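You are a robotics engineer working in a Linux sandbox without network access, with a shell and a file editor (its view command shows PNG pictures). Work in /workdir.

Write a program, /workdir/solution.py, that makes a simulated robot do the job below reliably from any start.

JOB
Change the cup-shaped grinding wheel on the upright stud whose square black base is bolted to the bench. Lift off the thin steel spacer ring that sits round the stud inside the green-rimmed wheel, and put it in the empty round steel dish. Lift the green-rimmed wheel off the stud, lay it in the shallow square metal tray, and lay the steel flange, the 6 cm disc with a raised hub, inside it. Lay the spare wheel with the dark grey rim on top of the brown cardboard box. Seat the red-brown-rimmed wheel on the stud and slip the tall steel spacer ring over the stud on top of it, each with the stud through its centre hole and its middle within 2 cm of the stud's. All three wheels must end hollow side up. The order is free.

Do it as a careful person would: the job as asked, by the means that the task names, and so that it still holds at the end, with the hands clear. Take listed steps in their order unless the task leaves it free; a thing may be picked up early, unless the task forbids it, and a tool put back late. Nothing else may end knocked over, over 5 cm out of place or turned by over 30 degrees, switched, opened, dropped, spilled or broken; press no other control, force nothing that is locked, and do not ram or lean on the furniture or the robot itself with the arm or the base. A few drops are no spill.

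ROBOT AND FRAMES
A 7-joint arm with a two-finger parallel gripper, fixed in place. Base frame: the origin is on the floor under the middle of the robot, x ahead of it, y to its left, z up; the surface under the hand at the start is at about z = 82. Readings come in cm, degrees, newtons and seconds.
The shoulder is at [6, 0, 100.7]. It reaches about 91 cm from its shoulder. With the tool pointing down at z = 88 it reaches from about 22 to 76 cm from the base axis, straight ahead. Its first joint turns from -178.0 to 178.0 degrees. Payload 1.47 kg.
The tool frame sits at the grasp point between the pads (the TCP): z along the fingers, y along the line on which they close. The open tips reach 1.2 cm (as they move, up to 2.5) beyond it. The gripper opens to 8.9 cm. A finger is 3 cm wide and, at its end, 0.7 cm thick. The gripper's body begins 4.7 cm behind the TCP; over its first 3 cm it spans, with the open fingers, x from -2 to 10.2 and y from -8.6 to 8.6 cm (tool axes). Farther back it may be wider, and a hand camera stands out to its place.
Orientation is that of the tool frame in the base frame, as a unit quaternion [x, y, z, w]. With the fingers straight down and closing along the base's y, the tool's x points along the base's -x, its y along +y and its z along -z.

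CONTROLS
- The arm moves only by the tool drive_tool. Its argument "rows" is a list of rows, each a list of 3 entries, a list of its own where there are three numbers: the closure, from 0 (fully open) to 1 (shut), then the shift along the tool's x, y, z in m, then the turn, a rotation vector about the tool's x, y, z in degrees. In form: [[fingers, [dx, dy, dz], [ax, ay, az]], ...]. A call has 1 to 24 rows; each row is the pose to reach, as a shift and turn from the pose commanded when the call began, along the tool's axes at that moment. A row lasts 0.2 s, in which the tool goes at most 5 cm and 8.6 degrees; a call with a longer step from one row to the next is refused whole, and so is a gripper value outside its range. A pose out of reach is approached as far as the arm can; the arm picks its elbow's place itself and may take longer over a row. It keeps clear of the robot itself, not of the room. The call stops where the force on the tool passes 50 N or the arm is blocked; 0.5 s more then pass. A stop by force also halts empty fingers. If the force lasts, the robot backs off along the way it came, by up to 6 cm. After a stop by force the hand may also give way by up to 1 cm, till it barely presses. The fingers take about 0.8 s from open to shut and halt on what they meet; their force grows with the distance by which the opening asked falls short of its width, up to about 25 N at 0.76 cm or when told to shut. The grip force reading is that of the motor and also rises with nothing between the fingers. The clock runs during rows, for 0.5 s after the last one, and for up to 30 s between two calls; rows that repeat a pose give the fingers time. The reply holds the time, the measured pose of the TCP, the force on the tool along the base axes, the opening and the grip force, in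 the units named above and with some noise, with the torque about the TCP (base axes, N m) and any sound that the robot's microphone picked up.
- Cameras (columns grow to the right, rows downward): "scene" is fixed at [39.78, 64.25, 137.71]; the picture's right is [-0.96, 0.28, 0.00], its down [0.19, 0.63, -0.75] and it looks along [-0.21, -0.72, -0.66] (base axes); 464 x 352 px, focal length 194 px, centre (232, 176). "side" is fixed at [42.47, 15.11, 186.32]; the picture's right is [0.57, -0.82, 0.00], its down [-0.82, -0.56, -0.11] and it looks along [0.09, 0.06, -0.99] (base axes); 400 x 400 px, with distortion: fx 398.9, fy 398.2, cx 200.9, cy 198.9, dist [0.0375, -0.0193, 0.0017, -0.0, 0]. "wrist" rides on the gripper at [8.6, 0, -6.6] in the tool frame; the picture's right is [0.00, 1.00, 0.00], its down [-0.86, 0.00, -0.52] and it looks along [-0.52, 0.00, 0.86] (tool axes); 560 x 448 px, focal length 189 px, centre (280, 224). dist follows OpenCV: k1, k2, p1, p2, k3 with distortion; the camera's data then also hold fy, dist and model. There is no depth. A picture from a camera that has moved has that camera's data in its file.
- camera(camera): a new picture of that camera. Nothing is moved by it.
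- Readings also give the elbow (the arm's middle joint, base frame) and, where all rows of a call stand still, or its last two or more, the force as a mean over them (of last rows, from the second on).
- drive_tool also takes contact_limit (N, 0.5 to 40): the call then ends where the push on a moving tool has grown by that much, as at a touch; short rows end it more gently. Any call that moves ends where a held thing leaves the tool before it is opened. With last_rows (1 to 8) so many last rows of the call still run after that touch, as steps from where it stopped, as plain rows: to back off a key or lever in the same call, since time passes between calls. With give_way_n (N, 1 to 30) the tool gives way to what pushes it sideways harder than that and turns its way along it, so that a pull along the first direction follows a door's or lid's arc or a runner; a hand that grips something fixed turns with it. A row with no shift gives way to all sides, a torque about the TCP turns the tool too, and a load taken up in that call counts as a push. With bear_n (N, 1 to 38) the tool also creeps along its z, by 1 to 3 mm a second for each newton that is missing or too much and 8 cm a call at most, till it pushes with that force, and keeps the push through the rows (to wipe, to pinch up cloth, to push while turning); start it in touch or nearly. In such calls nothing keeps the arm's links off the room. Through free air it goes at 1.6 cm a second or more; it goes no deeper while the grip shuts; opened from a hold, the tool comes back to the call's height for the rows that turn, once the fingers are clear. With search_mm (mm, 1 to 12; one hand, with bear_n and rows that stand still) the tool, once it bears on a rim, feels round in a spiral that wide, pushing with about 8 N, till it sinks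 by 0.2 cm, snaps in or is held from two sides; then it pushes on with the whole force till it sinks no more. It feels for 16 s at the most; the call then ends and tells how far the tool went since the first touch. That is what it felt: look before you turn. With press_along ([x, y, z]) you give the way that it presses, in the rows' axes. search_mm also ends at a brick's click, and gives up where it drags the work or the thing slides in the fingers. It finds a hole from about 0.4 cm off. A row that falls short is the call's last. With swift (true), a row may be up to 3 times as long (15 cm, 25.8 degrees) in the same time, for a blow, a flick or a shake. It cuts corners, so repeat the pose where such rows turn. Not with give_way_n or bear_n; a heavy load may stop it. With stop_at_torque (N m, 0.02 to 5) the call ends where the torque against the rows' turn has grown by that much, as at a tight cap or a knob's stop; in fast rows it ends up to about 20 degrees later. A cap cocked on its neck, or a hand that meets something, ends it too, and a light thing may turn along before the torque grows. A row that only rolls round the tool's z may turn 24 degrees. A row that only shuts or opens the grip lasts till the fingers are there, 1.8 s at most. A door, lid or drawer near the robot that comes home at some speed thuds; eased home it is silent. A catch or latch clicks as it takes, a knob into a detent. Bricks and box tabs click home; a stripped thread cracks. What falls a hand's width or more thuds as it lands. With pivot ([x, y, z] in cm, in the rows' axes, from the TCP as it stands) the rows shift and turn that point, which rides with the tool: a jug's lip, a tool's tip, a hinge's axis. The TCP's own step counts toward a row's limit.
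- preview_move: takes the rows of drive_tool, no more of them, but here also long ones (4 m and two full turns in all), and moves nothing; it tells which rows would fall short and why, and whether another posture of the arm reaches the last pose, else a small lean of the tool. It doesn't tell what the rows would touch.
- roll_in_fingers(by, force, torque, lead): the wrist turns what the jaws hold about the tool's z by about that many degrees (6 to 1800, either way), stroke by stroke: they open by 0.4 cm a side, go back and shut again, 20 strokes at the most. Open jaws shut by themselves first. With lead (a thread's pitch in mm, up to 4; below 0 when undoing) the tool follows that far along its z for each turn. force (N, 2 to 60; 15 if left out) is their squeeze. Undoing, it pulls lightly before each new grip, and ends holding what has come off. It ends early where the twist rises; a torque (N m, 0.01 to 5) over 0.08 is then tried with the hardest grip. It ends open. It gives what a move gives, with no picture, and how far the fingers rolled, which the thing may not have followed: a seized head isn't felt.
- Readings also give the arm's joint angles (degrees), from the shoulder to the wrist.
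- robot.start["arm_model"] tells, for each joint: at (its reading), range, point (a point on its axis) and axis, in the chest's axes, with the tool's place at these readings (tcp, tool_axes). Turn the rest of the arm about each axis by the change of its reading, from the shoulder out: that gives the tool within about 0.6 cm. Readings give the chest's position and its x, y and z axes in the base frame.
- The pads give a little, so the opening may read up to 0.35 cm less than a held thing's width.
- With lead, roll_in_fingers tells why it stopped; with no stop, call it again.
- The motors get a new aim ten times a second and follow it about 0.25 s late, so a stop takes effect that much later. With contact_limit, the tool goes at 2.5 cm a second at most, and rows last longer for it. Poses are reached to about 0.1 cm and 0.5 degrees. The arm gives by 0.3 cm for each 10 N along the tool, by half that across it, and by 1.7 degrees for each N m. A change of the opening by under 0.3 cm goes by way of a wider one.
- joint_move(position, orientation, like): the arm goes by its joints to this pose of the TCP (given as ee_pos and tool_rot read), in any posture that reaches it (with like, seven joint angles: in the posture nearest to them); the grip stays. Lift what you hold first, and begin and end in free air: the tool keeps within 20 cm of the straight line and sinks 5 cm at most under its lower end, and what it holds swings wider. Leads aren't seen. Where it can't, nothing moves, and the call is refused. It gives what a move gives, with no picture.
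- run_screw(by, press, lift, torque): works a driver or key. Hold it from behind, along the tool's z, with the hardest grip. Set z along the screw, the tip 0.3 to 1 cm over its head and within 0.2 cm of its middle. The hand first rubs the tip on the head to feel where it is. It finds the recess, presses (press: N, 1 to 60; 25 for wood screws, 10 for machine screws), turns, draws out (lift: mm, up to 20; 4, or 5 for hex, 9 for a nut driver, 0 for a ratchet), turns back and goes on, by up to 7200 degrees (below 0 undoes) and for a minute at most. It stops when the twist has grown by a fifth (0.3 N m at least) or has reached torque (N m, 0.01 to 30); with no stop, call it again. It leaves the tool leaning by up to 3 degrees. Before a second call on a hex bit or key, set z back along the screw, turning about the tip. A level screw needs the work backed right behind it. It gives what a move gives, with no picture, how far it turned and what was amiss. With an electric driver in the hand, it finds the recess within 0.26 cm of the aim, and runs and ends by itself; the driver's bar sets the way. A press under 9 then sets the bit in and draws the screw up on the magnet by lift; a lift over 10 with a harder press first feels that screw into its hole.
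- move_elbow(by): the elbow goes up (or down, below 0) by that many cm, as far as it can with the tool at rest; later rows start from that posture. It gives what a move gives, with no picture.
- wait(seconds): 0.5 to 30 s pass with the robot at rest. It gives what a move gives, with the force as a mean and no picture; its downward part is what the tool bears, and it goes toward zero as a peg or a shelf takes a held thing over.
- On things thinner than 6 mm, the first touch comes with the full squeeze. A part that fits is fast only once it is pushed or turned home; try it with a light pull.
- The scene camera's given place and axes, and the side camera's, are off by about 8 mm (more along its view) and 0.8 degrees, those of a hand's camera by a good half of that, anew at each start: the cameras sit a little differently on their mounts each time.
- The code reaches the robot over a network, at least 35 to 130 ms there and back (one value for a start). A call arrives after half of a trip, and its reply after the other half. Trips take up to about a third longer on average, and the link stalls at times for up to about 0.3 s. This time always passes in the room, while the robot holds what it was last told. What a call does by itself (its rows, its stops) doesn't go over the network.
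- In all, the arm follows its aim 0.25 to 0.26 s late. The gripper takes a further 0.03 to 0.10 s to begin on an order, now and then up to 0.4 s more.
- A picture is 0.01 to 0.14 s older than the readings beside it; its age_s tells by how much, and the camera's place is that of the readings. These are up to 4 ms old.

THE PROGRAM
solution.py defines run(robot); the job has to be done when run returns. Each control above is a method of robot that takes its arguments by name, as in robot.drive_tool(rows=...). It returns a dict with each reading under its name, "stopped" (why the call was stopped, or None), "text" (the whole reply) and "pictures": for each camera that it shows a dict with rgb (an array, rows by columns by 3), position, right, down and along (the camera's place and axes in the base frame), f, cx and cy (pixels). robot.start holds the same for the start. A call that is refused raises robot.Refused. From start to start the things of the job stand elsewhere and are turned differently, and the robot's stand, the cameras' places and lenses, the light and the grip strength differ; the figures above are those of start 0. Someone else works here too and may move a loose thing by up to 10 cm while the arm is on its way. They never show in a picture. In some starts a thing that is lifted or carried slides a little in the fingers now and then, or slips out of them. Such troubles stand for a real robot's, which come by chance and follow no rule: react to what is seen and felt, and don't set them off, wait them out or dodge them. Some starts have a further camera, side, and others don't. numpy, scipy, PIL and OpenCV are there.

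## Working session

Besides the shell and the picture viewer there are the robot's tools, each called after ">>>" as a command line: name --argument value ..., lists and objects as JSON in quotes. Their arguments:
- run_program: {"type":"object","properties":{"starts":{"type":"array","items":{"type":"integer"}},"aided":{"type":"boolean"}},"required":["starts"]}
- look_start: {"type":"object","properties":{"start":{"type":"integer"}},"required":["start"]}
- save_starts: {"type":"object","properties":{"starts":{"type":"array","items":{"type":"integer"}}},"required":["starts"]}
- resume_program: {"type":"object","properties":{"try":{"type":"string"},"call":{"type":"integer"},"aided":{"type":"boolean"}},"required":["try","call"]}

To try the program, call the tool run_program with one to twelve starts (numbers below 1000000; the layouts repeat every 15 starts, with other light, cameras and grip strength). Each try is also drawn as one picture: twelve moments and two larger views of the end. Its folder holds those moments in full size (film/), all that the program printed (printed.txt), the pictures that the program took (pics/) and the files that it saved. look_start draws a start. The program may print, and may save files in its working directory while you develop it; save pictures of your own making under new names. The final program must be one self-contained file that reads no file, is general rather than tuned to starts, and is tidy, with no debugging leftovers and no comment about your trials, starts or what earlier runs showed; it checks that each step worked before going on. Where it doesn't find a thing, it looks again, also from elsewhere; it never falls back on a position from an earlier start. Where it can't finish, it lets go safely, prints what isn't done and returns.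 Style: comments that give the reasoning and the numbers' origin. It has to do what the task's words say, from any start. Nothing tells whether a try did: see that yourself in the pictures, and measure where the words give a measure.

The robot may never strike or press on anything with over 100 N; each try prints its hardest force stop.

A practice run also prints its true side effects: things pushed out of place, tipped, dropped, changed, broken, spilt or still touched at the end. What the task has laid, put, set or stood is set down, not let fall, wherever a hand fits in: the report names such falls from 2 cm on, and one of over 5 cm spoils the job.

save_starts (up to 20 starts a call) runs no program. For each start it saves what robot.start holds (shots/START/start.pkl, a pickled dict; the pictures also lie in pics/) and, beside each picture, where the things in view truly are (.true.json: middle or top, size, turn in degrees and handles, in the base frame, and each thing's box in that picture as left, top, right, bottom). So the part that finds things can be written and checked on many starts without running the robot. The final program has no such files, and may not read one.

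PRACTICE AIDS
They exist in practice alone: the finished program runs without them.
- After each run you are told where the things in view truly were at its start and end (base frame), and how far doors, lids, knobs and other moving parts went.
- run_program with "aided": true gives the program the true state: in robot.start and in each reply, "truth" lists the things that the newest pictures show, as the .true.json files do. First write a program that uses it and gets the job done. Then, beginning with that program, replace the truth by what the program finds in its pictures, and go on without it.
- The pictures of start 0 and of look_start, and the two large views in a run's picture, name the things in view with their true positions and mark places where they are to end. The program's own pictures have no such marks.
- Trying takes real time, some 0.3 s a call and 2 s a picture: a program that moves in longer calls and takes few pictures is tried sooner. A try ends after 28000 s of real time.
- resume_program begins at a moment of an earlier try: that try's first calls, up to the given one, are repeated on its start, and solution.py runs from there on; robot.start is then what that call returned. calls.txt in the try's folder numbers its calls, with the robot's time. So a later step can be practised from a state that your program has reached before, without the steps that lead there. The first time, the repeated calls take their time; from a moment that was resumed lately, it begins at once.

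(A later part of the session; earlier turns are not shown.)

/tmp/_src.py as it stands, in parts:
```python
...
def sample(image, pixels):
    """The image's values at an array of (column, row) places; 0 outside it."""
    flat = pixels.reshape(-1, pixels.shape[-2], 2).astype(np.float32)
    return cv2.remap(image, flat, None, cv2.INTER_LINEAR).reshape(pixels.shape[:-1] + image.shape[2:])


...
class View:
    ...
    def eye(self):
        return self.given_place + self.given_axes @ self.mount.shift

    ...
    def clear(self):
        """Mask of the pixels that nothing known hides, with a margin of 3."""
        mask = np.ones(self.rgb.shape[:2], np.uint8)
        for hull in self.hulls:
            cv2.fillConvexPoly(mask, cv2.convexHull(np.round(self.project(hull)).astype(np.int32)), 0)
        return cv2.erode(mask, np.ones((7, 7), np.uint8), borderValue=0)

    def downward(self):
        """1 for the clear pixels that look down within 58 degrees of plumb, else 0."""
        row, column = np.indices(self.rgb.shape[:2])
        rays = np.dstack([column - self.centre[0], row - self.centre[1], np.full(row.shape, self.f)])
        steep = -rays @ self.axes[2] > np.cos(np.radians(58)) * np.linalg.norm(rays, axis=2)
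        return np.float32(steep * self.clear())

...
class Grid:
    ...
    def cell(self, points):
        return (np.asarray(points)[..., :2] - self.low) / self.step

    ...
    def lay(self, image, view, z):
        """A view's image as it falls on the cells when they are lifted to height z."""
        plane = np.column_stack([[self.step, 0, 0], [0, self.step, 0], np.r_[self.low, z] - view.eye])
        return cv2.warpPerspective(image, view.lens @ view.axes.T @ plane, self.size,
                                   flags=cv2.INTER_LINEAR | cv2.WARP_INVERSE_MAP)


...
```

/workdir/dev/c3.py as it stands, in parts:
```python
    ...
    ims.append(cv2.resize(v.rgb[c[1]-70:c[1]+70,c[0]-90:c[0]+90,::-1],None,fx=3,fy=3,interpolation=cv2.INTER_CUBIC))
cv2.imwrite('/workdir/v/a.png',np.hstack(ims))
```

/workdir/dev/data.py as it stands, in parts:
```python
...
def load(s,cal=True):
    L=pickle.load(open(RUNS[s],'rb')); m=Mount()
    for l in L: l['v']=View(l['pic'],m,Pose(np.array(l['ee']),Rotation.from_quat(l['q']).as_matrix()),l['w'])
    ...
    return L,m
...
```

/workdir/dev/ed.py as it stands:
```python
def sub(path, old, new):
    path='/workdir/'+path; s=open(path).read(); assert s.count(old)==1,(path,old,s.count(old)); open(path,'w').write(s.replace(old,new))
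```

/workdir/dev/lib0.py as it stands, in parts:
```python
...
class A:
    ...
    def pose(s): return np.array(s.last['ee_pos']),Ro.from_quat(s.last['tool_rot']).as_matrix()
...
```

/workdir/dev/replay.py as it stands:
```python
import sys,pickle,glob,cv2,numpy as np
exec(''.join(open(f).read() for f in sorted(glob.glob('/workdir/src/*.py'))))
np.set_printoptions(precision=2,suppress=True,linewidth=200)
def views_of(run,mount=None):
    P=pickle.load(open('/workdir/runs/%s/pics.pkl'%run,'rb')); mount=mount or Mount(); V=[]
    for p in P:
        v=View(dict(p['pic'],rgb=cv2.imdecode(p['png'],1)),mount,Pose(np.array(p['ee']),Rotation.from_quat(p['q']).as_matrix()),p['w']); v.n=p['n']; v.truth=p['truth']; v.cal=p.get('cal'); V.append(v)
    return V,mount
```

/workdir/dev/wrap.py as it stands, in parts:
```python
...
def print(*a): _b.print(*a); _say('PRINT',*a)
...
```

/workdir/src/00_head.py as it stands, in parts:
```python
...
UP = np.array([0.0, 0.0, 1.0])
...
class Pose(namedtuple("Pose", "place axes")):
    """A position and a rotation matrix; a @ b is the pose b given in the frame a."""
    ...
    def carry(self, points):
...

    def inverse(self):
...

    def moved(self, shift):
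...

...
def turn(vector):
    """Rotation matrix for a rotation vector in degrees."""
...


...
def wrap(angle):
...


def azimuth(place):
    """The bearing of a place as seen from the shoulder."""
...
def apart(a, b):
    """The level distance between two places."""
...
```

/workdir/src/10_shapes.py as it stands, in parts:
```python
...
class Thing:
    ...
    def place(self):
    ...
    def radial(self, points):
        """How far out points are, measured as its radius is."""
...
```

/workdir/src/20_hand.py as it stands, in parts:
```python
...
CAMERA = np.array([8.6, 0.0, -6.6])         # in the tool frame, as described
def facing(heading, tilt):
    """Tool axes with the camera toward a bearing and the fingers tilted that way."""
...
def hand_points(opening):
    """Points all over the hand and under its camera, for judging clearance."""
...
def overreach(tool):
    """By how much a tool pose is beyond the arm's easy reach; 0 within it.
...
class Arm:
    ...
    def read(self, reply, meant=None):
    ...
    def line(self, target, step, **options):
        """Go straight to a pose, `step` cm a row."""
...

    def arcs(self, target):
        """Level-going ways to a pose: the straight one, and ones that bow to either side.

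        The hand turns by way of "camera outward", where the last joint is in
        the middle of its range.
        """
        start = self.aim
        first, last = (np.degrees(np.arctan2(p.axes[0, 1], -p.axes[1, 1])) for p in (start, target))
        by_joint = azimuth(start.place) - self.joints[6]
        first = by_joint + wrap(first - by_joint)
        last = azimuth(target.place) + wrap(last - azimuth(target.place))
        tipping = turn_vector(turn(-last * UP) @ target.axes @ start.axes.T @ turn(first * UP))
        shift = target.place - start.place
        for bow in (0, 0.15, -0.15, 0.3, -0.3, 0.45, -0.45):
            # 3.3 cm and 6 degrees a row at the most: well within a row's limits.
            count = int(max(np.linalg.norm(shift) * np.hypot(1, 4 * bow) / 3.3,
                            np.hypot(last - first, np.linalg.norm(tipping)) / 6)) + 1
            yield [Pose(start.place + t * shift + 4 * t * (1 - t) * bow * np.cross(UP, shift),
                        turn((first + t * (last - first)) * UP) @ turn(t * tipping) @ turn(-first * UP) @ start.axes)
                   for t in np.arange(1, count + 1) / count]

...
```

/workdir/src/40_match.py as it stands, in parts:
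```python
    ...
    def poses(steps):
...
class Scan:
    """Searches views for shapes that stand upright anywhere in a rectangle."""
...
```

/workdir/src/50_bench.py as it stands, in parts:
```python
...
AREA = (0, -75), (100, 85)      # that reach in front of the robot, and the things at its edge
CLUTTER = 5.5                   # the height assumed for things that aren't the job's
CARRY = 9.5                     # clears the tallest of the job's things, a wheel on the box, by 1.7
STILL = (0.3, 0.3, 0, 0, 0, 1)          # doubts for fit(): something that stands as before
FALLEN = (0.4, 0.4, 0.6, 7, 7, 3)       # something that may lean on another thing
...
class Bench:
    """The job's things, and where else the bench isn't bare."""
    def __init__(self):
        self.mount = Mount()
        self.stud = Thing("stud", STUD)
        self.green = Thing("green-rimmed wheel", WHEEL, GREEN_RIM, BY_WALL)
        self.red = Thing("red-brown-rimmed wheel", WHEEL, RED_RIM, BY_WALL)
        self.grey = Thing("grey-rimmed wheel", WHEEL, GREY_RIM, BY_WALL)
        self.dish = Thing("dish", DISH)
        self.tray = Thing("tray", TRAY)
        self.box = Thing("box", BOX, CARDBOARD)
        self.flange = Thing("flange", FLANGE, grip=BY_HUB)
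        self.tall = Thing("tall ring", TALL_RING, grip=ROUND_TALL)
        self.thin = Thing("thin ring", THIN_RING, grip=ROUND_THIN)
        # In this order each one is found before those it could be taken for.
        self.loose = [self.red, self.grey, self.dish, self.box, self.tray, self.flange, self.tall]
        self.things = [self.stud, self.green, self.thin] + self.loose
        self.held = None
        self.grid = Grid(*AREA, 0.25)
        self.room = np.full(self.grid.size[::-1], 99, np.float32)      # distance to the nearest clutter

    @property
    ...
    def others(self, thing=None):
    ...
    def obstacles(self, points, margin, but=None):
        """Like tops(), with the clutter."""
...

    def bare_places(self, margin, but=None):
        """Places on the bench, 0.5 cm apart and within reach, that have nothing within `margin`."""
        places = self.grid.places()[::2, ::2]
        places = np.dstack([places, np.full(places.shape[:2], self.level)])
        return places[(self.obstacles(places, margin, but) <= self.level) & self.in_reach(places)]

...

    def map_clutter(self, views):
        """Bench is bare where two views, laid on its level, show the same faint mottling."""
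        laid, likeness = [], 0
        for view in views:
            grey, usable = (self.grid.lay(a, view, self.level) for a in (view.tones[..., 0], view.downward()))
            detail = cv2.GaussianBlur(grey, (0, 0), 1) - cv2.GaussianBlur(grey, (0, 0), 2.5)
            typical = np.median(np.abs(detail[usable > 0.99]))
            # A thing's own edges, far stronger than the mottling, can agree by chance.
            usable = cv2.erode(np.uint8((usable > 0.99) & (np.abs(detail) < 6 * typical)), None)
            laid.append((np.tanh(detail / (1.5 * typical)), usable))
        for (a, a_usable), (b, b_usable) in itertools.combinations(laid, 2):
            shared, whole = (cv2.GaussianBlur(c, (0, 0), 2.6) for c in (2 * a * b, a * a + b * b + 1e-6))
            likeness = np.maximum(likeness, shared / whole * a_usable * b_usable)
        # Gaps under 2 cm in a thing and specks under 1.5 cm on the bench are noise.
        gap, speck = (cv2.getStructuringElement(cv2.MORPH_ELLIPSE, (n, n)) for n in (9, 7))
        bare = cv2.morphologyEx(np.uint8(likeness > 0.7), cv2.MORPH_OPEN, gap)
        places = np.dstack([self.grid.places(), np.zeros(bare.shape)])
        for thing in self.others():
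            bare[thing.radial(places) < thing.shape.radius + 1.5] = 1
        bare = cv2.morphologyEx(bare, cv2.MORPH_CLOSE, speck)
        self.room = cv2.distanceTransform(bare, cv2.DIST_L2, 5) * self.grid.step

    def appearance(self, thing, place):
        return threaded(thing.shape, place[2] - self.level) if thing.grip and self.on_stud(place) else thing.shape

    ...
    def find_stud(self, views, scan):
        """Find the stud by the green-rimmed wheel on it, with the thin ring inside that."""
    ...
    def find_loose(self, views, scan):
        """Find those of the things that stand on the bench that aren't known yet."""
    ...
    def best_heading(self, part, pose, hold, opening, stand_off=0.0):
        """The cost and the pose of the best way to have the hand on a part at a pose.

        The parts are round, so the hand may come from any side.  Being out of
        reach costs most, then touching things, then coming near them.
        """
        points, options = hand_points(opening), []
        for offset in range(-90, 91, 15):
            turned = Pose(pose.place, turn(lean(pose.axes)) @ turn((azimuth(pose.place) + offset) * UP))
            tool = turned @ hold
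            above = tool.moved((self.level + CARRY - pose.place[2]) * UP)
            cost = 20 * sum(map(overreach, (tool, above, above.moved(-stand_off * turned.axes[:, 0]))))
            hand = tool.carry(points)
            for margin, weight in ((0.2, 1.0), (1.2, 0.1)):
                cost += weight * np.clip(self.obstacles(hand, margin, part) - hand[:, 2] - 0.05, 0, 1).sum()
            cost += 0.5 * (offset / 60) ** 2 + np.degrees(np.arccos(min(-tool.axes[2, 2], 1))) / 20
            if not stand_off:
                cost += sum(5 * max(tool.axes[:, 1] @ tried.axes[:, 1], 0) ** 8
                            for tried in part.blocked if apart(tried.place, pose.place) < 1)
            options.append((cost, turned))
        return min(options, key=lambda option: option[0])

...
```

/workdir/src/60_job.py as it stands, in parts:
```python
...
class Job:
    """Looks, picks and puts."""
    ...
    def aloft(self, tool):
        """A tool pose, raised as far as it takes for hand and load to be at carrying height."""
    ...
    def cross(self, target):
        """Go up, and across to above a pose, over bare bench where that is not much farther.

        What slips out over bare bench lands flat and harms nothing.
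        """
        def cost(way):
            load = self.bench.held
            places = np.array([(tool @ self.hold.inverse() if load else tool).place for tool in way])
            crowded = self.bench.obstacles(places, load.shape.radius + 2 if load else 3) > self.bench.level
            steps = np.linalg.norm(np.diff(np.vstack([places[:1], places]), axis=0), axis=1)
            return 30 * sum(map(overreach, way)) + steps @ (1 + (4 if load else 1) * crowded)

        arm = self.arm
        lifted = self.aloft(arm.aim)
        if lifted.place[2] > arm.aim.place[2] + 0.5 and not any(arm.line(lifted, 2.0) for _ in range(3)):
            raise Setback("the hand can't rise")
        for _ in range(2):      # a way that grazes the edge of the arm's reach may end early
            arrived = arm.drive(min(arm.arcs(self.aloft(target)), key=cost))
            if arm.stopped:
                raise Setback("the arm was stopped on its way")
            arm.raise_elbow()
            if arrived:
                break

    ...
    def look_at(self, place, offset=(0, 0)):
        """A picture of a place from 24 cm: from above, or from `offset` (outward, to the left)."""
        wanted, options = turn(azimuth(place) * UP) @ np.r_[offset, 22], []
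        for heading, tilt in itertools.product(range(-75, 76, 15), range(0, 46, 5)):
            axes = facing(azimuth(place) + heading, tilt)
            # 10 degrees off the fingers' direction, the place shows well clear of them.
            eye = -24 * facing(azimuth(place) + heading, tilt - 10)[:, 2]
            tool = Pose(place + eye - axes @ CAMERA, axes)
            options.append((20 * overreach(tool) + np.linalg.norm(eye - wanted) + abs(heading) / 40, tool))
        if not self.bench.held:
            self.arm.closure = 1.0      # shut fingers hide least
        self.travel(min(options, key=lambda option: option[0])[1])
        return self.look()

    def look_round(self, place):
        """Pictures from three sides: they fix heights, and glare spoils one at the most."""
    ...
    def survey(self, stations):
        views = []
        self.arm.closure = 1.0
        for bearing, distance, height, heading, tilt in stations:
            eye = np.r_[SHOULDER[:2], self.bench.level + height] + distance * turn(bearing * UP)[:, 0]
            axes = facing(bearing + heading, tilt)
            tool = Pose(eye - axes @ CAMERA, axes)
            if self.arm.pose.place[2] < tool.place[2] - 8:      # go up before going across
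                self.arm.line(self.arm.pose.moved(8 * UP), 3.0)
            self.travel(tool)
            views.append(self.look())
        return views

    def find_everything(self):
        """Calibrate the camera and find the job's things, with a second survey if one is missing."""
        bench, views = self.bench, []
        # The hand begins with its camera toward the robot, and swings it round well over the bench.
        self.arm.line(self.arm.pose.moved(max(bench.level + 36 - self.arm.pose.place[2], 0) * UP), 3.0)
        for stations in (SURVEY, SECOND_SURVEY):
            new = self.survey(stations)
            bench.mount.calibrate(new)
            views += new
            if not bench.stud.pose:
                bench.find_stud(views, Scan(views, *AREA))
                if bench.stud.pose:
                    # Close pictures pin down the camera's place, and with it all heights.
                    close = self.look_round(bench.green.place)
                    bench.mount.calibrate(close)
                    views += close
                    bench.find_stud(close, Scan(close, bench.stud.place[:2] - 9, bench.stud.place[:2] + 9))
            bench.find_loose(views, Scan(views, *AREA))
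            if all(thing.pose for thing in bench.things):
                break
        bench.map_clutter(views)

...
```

View /workdir/runs/016_start3/film.png

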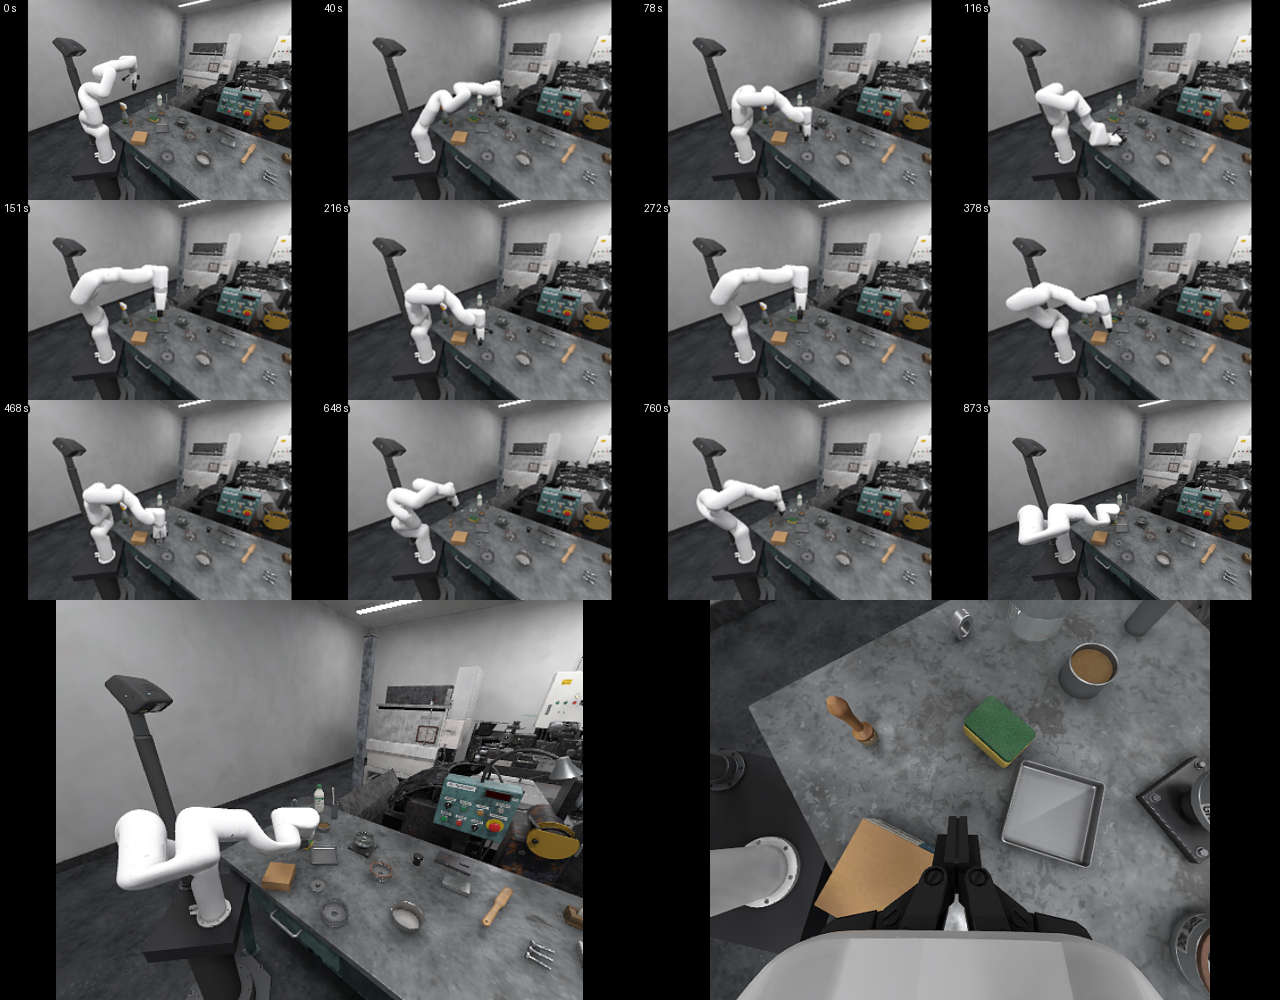

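```bash
cd /workdir && sed -n '762,830p' runs/016_start3/log.txt | grep -v "wait\|text\| pic" | cut -c1-230 | grep -B3 -A1 "stopped in" | head -40; python - <<'EOF'
import glob,json,numpy as np,collections,re
names=collections.defaultdict(set); L={}
for d in sorted(glob.glob('/workdir/shots/*')):
    s=int(re.findall(r'\d+',d.split('/')[-1])[0]); T={}
    for f in glob.glob(d+'/pics/*.true.json'):
        J=json.load(open(f)); J=J if isinstance(J,list) else J.get('things',J)
        for t in J:
            if 'centre' in t: T[(t['name'],tuple(np.round(t['centre'])))]=t
    L.setdefault(s%15,{}).update(T)
import pickle
for run in glob.glob('/workdir/runs/01[0-3]_start*'):
    s=int(run.split('start')[-1])
    try: P=pickle.load(open(run+'/pics.pkl','rb'))
    except Exception: continue
    for p in P[:9]:
        for t in p['truth']:
            if 'centre' in t: L.setdefault(s%15,{}).setdefault((t['name'],tuple(np.round(t['centre']))),t)
pickle.dump(L,open('/workdir/dev/layouts.pkl','wb'))
JOB=('cup wheel','spacer ring','wheel flange','steel parts dish','weighing tray','wheel box')
for k in sorted(L):
    job=[t for t in L[k].values() if t['name'] in JOB]; out={}
    for t in L[k].values():
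        top=t['centre'][2]+t['size'][2]/2-82
        if t['name'] not in JOB and top>7.5:
            d=min(np.hypot(*(np.array(t['centre'])-j['centre'])[:2]) for j in job)
            if d<32: out[t['name']]='%s h%.0f d%.0f'%(t['name'],top,d)
    print(k,list(out.values()))
EOF
```

```text
  #364 drive 17  t 609.9 [42.4, 21.04, 117.02] F [0.5, 0.2, 1.0] w 0.01 
  #   dev [0.03 0.04 0.  ] [-0.22 -0.06 -0.09] elbow 130.15 [ 74. -10. -38.  92.  -6.  96.   6.]
  #365 joint 0 {'position': [42.4, 21.04, 117.02], 'orientation': [0.9661333356011044, 0.25803561137172354, 0.0, 0.0020002760571451437], 'like': [30.028856165366385, 0, 0, 120, 0, 60, 0]} t 611.6 [42.38, 21.04, 117.03] F [-0.4, 0.
  #366 drive 13  t 614.9 [20.01, 39.24, 100.99] F [1.1, 0.3, 3.0] w 0.01 stopped in row 13: the force on the tool passed its limit at 64 N (the
PRINT tall ring: the arm was stopped on its way
--
  #   dev [ 0.05 -0.13 -0.01] [ 0.26 -0.49  0.02] elbow 128.29 [ 35. -28.  43. 132. -14.  59.  80.]
> seek tall ring
> seek_nearby tall ring
  #370 drive 4  t 620.5 [18.15, 40.83, 101.77] F [-0.4, 1.2, -0.9] w 0.01 stopped in row 4: the force on the tool passed its limit at 70 N (the 
PRINT tall ring: the arm was stopped on its wayTraceback (most recent call last):
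  File "<stdin>", line 23, in <module>
KeyError: 'size'
```

```bash
cd /workdir && cat > dev/tall.py <<'EOF'
import pickle,numpy as np
L=pickle.load(open('/workdir/dev/layouts.pkl','rb'))
JOB=('cup wheel','spacer ring','wheel flange','steel parts dish','weighing tray','wheel box')
for k in sorted(L):
    job=[t for t in L[k].values() if t['name'] in JOB]; out={}
    for t in L[k].values():
        if 'size' not in t: continue
        top=t['centre'][2]+t['size'][2]/2-82
        if t['name'] not in JOB and top>7.5:
            d=min(np.hypot(*(np.array(t['centre'])-j['centre'])[:2]) for j in job)
            if d<30: out[t['name']]='%s h%.0f d%.0f'%(t['name'],top,d)
    print(k,list(out.values()))
EOF
python dev/tall.py
```

```text
0 ['felt dauber h8 d25', 'measuring jug h14 d26', 'mixing stick h22 d21', 'steel pot h11 d22']
1 ['felt dauber h8 d16', 'degreaser bottle h22 d26', 'mixing stick h22 d26', 'steel pot h11 d27']
2 ['felt dauber h8 d13', 'degreaser bottle h22 d23', 'mixing stick h22 d25', 'steel pot h11 d26']
3 ['felt dauber h8 d22', 'measuring jug h14 d26', 'mixing stick h22 d17', 'steel pot h11 d18']
4 ['felt dauber h8 d18', 'degreaser bottle h22 d28', 'mixing stick h22 d29']
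5 ['felt dauber h8 d17', 'degreaser bottle h22 d26', 'mixing stick h22 d20', 'steel pot h11 d20']
6 ['felt dauber h8 d22', 'mixing stick h22 d30']
7 ['felt dauber h8 d16', 'degreaser bottle h22 d25', 'mixing stick h22 d23', 'steel pot h11 d24']
8 []
9 ['felt dauber h8 d19', 'degreaser bottle h22 d29', 'mixing stick h22 d19', 'steel pot h11 d20']
10 ['felt dauber h8 d16', 'degreaser bottle h22 d24']
11 ['felt dauber h8 d28', 'mixing stick h22 d28', 'steel pot h11 d28']
12 ['felt dauber h8 d17', 'degreaser bottle h22 d27', 'mixing stick h22 d23', 'steel pot h11 d24']
13 ['felt dauber h8 d16', 'degreaser bottle h22 d25', 'mixing stick h22 d30']
14 ['felt dauber h8 d27', 'steel pot h11 d29']
```

```bash
cd /workdir && cat > dev/carve.py <<'EOF'
import sys,time,os; sys.path.insert(0,'/workdir/dev')
from replay import *
L=pickle.load(open('/workdir/dev/layouts.pkl','rb'))
JOB=('cup wheel','spacer ring','wheel flange','steel parts dish','weighing tray','wheel box')
RUNS={}
for r in sorted(glob.glob('/workdir/runs/01[0-3]_start*')): RUNS[int(r.split('start')[-1])%15]=r.split('/')[-1]
def bench_of(k):
    V,m=views_of(RUNS[k]); m.shift,m.twist,m.bench=V[-1].cal; b=Bench(); b.mount=m; V=V[:9]
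    f='/tmp/poses%d.pkl'%k
    if not os.path.exists(f):
        b.find_stud(V,Scan(V,*AREA)); b.find_loose(V,Scan(V,*AREA)); pickle.dump([(t.pose.place,t.pose.axes) for t in b.things],open(f,'wb'))
    for t,p in zip(b.things,pickle.load(open(f,'rb'))): t.pose=Pose(*p); t.sure=True
    return b,V
def draw(b,k):
    im=np.full(b.room.shape+(3,),255,np.uint8); im[b.room<0.1]=170; im[b.headroom<0.1]=(255,120,120)
    for t in L[k].values():
        if 'size' not in t or 'drawer' in t['name']: continue
        top=t['centre'][2]+t['size'][2]/2-82; c=tuple(b.grid.cell(np.array(t['centre'])).astype(int).tolist())
        if t['name'] in JOB: cv2.circle(im,c,int(t['size'][0]*2),(0,160,0),2)
        elif top>7.5: cv2.circle(im,c,int(max(t['size'][:2])*2),(0,0,255),2); cv2.putText(im,'%d'%top,c,0,0.6,(0,0,0),2)
    cv2.putText(im,str(k),(5,160),0,1,(0,0,0),2)
    return cv2.resize(im[130:],None,fx=0.75,fy=0.75,interpolation=cv2.INTER_AREA)
if __name__=='__main__':
    ims=[]
    for k in range(15):
        b,V=bench_of(k); t=time.time(); b.map_clutter(V); ims.append(draw(b,k))
    print(time.time()-t)
    cv2.imwrite('/workdir/v/a.png',np.vstack([np.hstack(ims[i:i+5]) for i in (0,5,10)])[...,::-1])
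EOF
cat > /tmp/e.py <<'EOF'
import sys; sys.path.insert(0,'/workdir/dev')
from ed import sub
s=open('src/50_bench.py').read()
a=s.index('    def map_clutter'); b=s.index('    def appearance')
new='''    def bare_in(self, views):
        """For each view, the cells where it and another, laid on the bench, show the same faint mottling."""
        laid, likeness = [], np.zeros((len(views),) + self.room.shape)
        for view in views:
            grey, usable = (self.grid.lay(a, view, self.level) for a in (view.tones[..., 0], view.downward()))
            detail = cv2.GaussianBlur(grey, (0, 0), 1) - cv2.GaussianBlur(grey, (0, 0), 2.5)
            typical = np.median(np.abs(detail[usable > 0.99]))
            # A thing's own edges, far stronger than the mottling, can agree by chance.
            usable = cv2.erode(np.uint8((usable > 0.99) & (np.abs(detail) < 6 * typical)), None)
            laid.append((np.tanh(detail / (1.5 * typical)), usable))
        for (i, (a, a_usable)), (j, (b, b_usable)) in itertools.combinations(enumerate(laid), 2):
            shared, whole = (cv2.GaussianBlur(c, (0, 0), 2.6) for c in (2 * a * b, a * a + b * b + 1e-6))
            likeness[[i, j]] = np.maximum(likeness[[i, j]], shared / whole * a_usable * b_usable)
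        return np.uint8(likeness > 0.7)

    def map_clutter(self, views):
        """Map where the bench isn't bare, and where what stands on it may reach up to the travelling hand."""
        # Gaps under 2 cm in a thing and specks under 1.5 cm on the bench are noise.
        gap, speck = (cv2.getStructuringElement(cv2.MORPH_ELLIPSE, (n, n)) for n in (9, 7))
        seen = self.bare_in(views)
        bare = cv2.morphologyEx(seen.max(0), cv2.MORPH_OPEN, gap)
        places = np.dstack([self.grid.places(), np.zeros(bare.shape)])
        for thing in self.others():
            bare[thing.radial(places) < thing.shape.radius + 1.5] = 1
        bare = cv2.morphologyEx(bare, cv2.MORPH_CLOSE, speck)
        # The air is free beyond the bench's outline, and along any line of sight to bare bench.
        free = cv2.fillConvexPoly(np.ones_like(bare), cv2.convexHull(cv2.findNonZero(bare)), 0) | bare
        for view, cells in zip(views, seen):
            farther = (view.eye[2] - self.level) / (view.eye[2] - self.level - CARRY)
            behind = self.grid.cell(view.eye[:2] + farther * (self.grid.places() - view.eye[:2]))
            free |= sample(cv2.morphologyEx(cells, cv2.MORPH_OPEN, gap), behind)
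        free = cv2.morphologyEx(free, cv2.MORPH_CLOSE, gap)
        self.room, self.headroom = (cv2.distanceTransform(a, cv2.DIST_L2, 5) * self.grid.step for a in (bare, free))

'''
open('src/50_bench.py','w').write(s[:a]+new+s[b:])
EOF
python /tmp/e.py; python dev/carve.py
```

```text
0.7499566078186035
```

View /workdir/v/a.png

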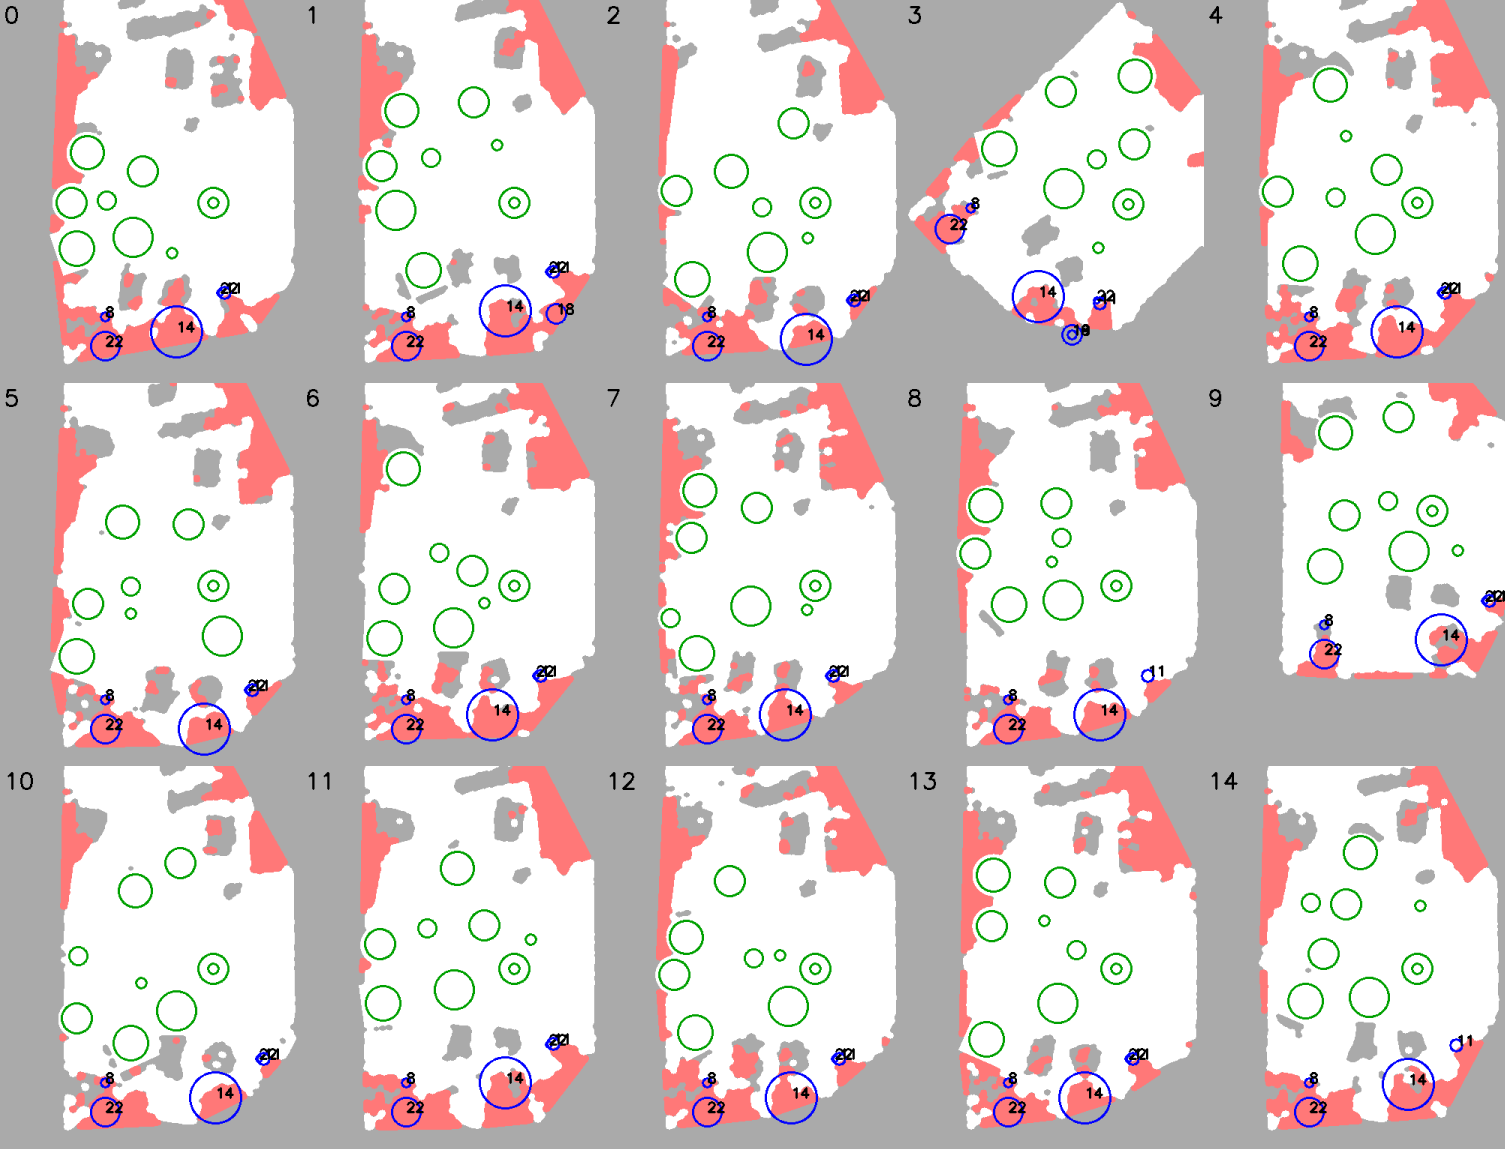

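```bash
cd /workdir && cat > /tmp/e.py <<'EOF'
import sys; sys.path.insert(0,'/workdir/dev')
from ed import sub
sub('src/50_bench.py','''        places = np.dstack([self.grid.places(), np.zeros(bare.shape)])
        for thing in self.others():
''','''        beyond = cv2.fillConvexPoly(np.ones_like(bare), cv2.convexHull(cv2.findNonZero(bare)), 0)
        places = np.dstack([self.grid.places(), np.zeros(bare.shape)])
        for thing in self.others():
''')
sub('src/50_bench.py','''        free = cv2.fillConvexPoly(np.ones_like(bare), cv2.convexHull(cv2.findNonZero(bare)), 0) | bare
''','''        free = bare | beyond | (sum(self.grid.lay(view.downward(), view, self.level) for view in views) < 1.5)
''')
sub('src/50_bench.py','''        free = cv2.morphologyEx(free, cv2.MORPH_CLOSE, gap)
''','''        free = cv2.morphologyEx(free, cv2.MORPH_CLOSE, gap, iterations=2)
''')
EOF
python /tmp/e.py; python dev/carve.py
```

```text
0.9766213893890381
```

View /workdir/v/a.png

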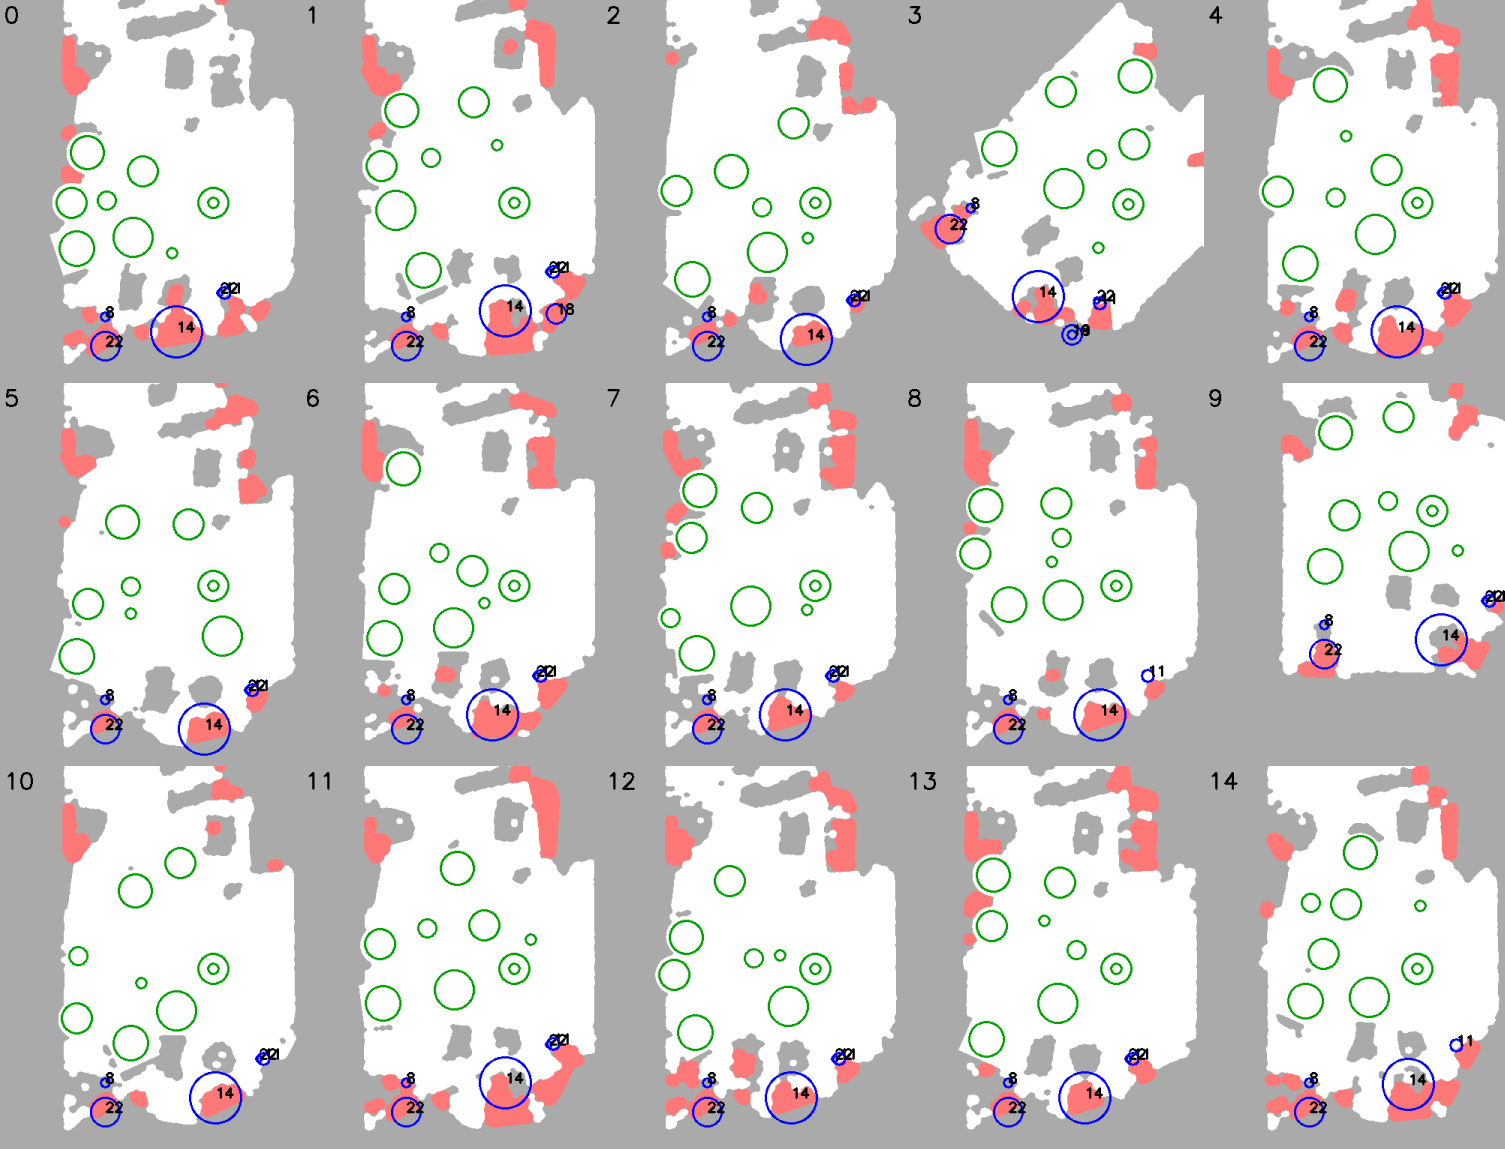

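```bash
cd /workdir && cat > /tmp/e.py <<'EOF'
import sys; sys.path.insert(0,'/workdir/dev')
from ed import sub
sub('src/50_bench.py','gap, iterations=2)','gap)')
sub('src/50_bench.py','''CLUTTER = 5.5                   # the height assumed for things that aren't the job's
''','''CLUTTER = 5.5                   # the height assumed for things that aren't the job's
TALL = 24                       # and for those that can't be seen over: a spray bottle's
''')
sub('src/50_bench.py','''        self.room = np.full(self.grid.size[::-1], 99, np.float32)      # distance to the nearest clutter
''','''        # The distance to the nearest clutter, and to the nearest that may be tall.
        self.room = self.headroom = np.full(self.grid.size[::-1], 99, np.float32)
''')
sub('src/50_bench.py','''    def bare_places(self, margin, but=None):
''','''    def exposure(self, points):
        """From 0 to 1: how near the nearest of some points comes to what may be tall, from 7 cm to touching."""
        distance = sample(self.headroom, self.grid.cell(points)[None])[0] + 99 * (points[:, 2] > self.level + TALL)
        return max(1 - distance.min() / 7, 0) ** 2

    def bare_places(self, margin, but=None):
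''')
sub('src/50_bench.py','''            cost += 0.5 * (offset / 60) ** 2 + np.degrees(np.arccos(min(-tool.axes[2, 2], 1))) / 20
''','''            cost += 2 * self.exposure(hand)
            cost += 0.5 * (offset / 60) ** 2 + np.degrees(np.arccos(min(-tool.axes[2, 2], 1))) / 20
''')
sub('src/20_hand.py','''    def arcs(self, target):
        """Level-going ways to a pose: the straight one, and ones that bow to either side.
''','''    def arcs(self, target, humps):
        """Ways to a pose: the straight one, and ones that bow to either side and upward by `humps`.
''')
sub('src/20_hand.py','''        for bow in (0, 0.15, -0.15, 0.3, -0.3, 0.45, -0.45):
            # 3.3 cm and 6 degrees a row at the most: well within a row's limits.
            count = int(max(np.linalg.norm(shift) * np.hypot(1, 4 * bow) / 3.3,
                            np.hypot(last - first, np.linalg.norm(tipping)) / 6)) + 1
            yield [Pose(start.place + t * shift + 4 * t * (1 - t) * bow * np.cross(UP, shift),
''','''        for hump, side in itertools.product(humps, (0, 0.15, -0.15, 0.3, -0.3, 0.45, -0.45)):
            bow = 4 * (side * np.cross(UP, shift) + hump * UP)
            # 3.3 cm and 6 degrees a row at the most: well within a row's limits.
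            count = int(max(np.linalg.norm([shift + bow, shift - bow], axis=1).max() / 3.3,
                            np.hypot(last - first, np.linalg.norm(tipping)) / 6)) + 1
            yield [Pose(start.place + t * shift + t * (1 - t) * bow,
''')
sub('src/60_job.py','''        """Go up, and across to above a pose, over bare bench where that is not much farther.

        What slips out over bare bench lands flat and harms nothing.
        """
        def cost(way):
            load = self.bench.held
            places = np.array([(tool @ self.hold.inverse() if load else tool).place for tool in way])
            crowded = self.bench.obstacles(places, load.shape.radius + 2 if load else 3) > self.bench.level
            steps = np.linalg.norm(np.diff(np.vstack([places[:1], places]), axis=0), axis=1)
            return 30 * sum(map(overreach, way)) + steps @ (1 + (4 if load else 1) * crowded)

        arm = self.arm
        lifted = self.aloft(arm.aim)
''','''        """Go up, and across to above a pose, keeping away from whatever may be tall.

        A load stays low, and over bare bench where that is not much farther:
        what slips out there lands flat and harms nothing.
        """
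        arm, bench, load, hand = self.arm, self.bench, self.bench.held, hand_points(self.arm.opening)

        def cost(way):
            way = [arm.aim] + way
            places = np.array([(tool @ self.hold.inverse() if load else tool).place for tool in way])
            crowded = bench.obstacles(places, load.shape.radius + 2 if load else 3) > bench.level
            exposed = np.array([bench.exposure(tool.carry(hand)) for tool in way])
            toll = 1 + (4 if load else 1) * crowded + 15 * exposed
            return 30 * sum(map(overreach, way)) + np.linalg.norm(np.diff(places, axis=0), axis=1) @ toll[1:]

        lifted = self.aloft(arm.aim)
''')
sub('src/60_job.py','arm.arcs(self.aloft(target))','arm.arcs(self.aloft(target), [0] if load else [0, 6, 14])')
sub('src/60_job.py','''        """A picture of a place from 24 cm: from above, or from `offset` (outward, to the left)."""
        wanted, options = turn(azimuth(place) * UP) @ np.r_[offset, 22], []
        for heading, tilt in itertools.product(range(-75, 76, 15), range(0, 46, 5)):
            axes = facing(azimuth(place) + heading, tilt)
            # 10 degrees off the fingers' direction, the place shows well clear of them.
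            eye = -24 * facing(azimuth(place) + heading, tilt - 10)[:, 2]
            tool = Pose(place + eye - axes @ CAMERA, axes)
            options.append((20 * overreach(tool) + np.linalg.norm(eye - wanted) + abs(heading) / 40, tool))
''','''        """A picture of a place from above, or from `offset` (outward, to the left).

        It is taken from 24 cm, or from farther if the hand would come near something tall.
        """
        wanted, hand, options = turn(azimuth(place) * UP) @ np.r_[offset, 22], hand_points(self.arm.opening), []
        for heading, tilt, farther in itertools.product(range(-75, 76, 15), range(0, 46, 5), (1, 1.25, 1.55)):
            axes = facing(azimuth(place) + heading, tilt)
            # 10 degrees off the fingers' direction, the place shows well clear of them.
            eye = -24 * facing(azimuth(place) + heading, tilt - 10)[:, 2]
            tool = Pose(place + farther * eye - axes @ CAMERA, axes)
            cost = 20 * overreach(tool) + 30 * self.bench.exposure(tool.carry(hand))
            options.append((cost + np.linalg.norm(eye - wanted) + abs(heading) / 40 + 8 * farther, tool))
''')
sub('src/60_job.py','''            if self.arm.pose.place[2] < tool.place[2] - 8:      # go up before going across
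                self.arm.line(self.arm.pose.moved(8 * UP), 3.0)
''','')
sub('src/60_job.py','''            views += new
            if not bench.stud.pose:
''','''            views += new
            bench.map_clutter(views)
            if not bench.stud.pose:
''')
EOF
python /tmp/e.py; cat > dev/hits.py <<'EOF'
import sys; sys.path.insert(0,'/workdir/dev')
from carve import *
import replay
class R:
    Refused=Exception
    start=dict(ee_pos=[50,10,110],tool_rot=[1,0,0,0],grip_width=0.,stopped=None,elbow=[0,0,130],**{'joint angles':[0]*7})
def gap(k,pts):
    g=99
    for t in L[k].values():
        if 'size' not in t or 'drawer' in t['name'] or t['name'] in JOB: continue
        top=t['centre'][2]+t['size'][2]/2
        if top<82+9: continue
        r={'measuring jug':6,'mixing stick':2}.get(t['name'],max(t['size'][:2])/2)
        d=np.hypot(np.maximum(apart(pts,np.array(t['centre']))-r,0),np.maximum(pts[:,2]-top,0)); g=min(g,d.min())
    return g
print({t['name']:t['size'] for t in L[3].values() if 'size' in t and t['size'][2]>8})
rng=np.random.default_rng(0); H=hand_points(0)
for k in range(15):
    b,V=bench_of(k); b.map_clutter(V); hr=b.headroom; out=[]
    places=[t.place+10*turn(a*UP)[:,0] for t in b.loose for a in range(0,360,45)]
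    places=[p for p in places if b.obstacles(p[None],3)[0]<=b.level]
    places=sorted(places,key=lambda p:gap(k,p[None]+10*UP))[:6]
    for use in (0,1):
        b.headroom=hr if use else hr*0+99
        j=Job(R()); j.bench=b; ways=[]
        def drive(poses,**o):
            ways.extend(poses); j.arm.aim=j.arm.pose=poses[-1]; p=poses[-1]; j.arm.joints=[0]*6+[wrap(azimuth(p.place)-np.degrees(np.arctan2(p.axes[0,1],-p.axes[1,1])))]; return True
        j.arm.drive=drive; j.look=lambda: j.arm.pose; G=[]; t=time.process_time()
        for p in places:
            j.look_at(b.stud.place); ways.clear(); j.look_round(p); j.look_at(b.stud.place); G.append(min(gap(k,w.carry(H)) for w in ways))
        cpu=(time.process_time()-t)/30
        high=[round(float(np.linalg.norm(v.carry(CAMERA)-t.place))) for t in b.loose for v in [j.look_at(t.place)]]
        out.append(str(np.round(G).astype(int)))
    print(k,*out,high,'%.2f'%cpu)
EOF
python dev/hits.py
```

```text
{'degreaser bottle': [9.9, 5.2, 22.5], 'felt dauber': [3.2, 3.2, 8.4], 'measuring jug': [17.3, 12.0, 14.5], 'mixing stick': [2.2, 0.8, 22.0], 'steel pot': [4.4, 4.4, 11.0], 'concentrate bottle': [6.8, 6.8, 18.8]}
0 [ 6 14 17 18 21 23] [ 9 15 18 22 22 23] [24, 30, 37, 24, 24, 24, 24] 0.08
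1 [18 20 19 20 20 20] [18 18 16 20 20 20] [24, 37, 37, 24, 30, 24, 24] 0.10
2 [10 12 15 17 20 17] [12 14 15 20 18 21] [24, 30, 24, 30, 24, 24, 24] 0.09
3 [0 3 1 2 3 7] [4 5 5 6 4 7] [24, 24, 30, 37, 24, 24, 24] 0.10
4 [11 15 16 20 24 24] [19 17 19 21 20 20] [24, 30, 30, 24, 24, 24, 24] 0.09
5 [ 9  9 13 15 17 15] [10 11 15 15 17 16] [24, 30, 24, 30, 24, 24, 24] 0.09
6 [11 16 17 20 21 24] [15 19 20 21 23 24] [24, 24, 37, 24, 24, 24, 24] 0.11
7 [ 8  6 14  9 16 20] [ 9  9 16 12 21 24] [24, 37, 37, 30, 24, 24, 24] 0.10
8 [20 28 28 28 28 28] [20 28 28 26 26 21] [24, 37, 37, 24, 24, 24, 24] 0.09
9 [ 1  6  9  6 14  4] [ 6  9  9  6 14  9] [24, 24, 30, 24, 24, 24, 24] 0.09
10 [16 16 20 22 19 17] [16 19 20 22 19 17] [24, 24, 24, 24, 24, 24, 24] 0.09
11 [11 20 21 19 21 21] [11 20 21 19 21 21] [24, 30, 24, 24, 24, 24, 24] 0.09
12 [10 16 18 23 23 23] [12 19 22 22 23 22] [24, 30, 37, 30, 24, 24, 24] 0.10
13 [ 9 15 16 23 23 23] [12 17 18 19 23 23] [24, 37, 37, 30, 24, 24, 24] 0.10
14 [16 18 22 22 25 25] [16 16 17 19 25 25] [24, 24, 24, 24, 24, 30, 24] 0.09
```

```bash
cd /workdir && sed -i 's/free = cv2.morphologyEx(free, cv2.MORPH_CLOSE, gap)/free = cv2.morphologyEx(free, cv2.MORPH_CLOSE, gap, iterations=2)/' src/50_bench.py && python dev/hits.py | tail -15
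```

```text
0 [ 6 14 17 18 21 23] [ 9 14 17 18 21 23] [24, 30, 37, 24, 24, 24, 24] 0.11
1 [18 20 19 20 20 20] [18 20 19 20 20 20] [24, 30, 37, 24, 24, 24, 24] 0.11
2 [10 12 15 17 20 17] [12 14 15 20 20 17] [24, 24, 24, 24, 24, 24, 24] 0.11
3 [0 3 1 2 3 7] [4 5 5 6 3 7] [24, 24, 30, 24, 24, 24, 24] 0.10
4 [11 15 16 20 24 24] [16 17 19 20 24 24] [24, 24, 24, 24, 24, 24, 24] 0.15
5 [ 9  9 13 15 17 15] [ 9  9 13 15 17 15] [24, 24, 24, 24, 24, 24, 24] 0.09
6 [11 16 17 20 21 24] [15 19 20 20 21 24] [24, 24, 30, 24, 24, 24, 24] 0.11
7 [ 8  6 14  9 16 20] [ 8  6 14  9 16 20] [24, 37, 37, 24, 24, 24, 24] 0.09
8 [20 28 28 28 28 28] [20 28 28 28 28 28] [24, 30, 37, 24, 24, 24, 24] 0.12
9 [ 1  6  9  6 14  4] [ 1  6  9  6 14  5] [24, 24, 30, 24, 24, 24, 24] 0.09
10 [16 16 20 22 19 17] [16 16 20 22 19 17] [24, 24, 24, 24, 24, 24, 24] 0.11
11 [11 20 21 19 21 21] [11 20 21 19 21 21] [24, 24, 24, 24, 24, 24, 24] 0.12
12 [10 16 18 23 23 23] [11 19 18 23 23 23] [24, 24, 24, 24, 24, 24, 24] 0.13
13 [ 9 15 16 23 23 23] [12 15 16 23 23 23] [24, 37, 37, 24, 24, 24, 24] 0.10
14 [16 18 22 22 25 25] [16 18 22 22 25 25] [24, 24, 24, 24, 24, 30, 24] 0.11
```

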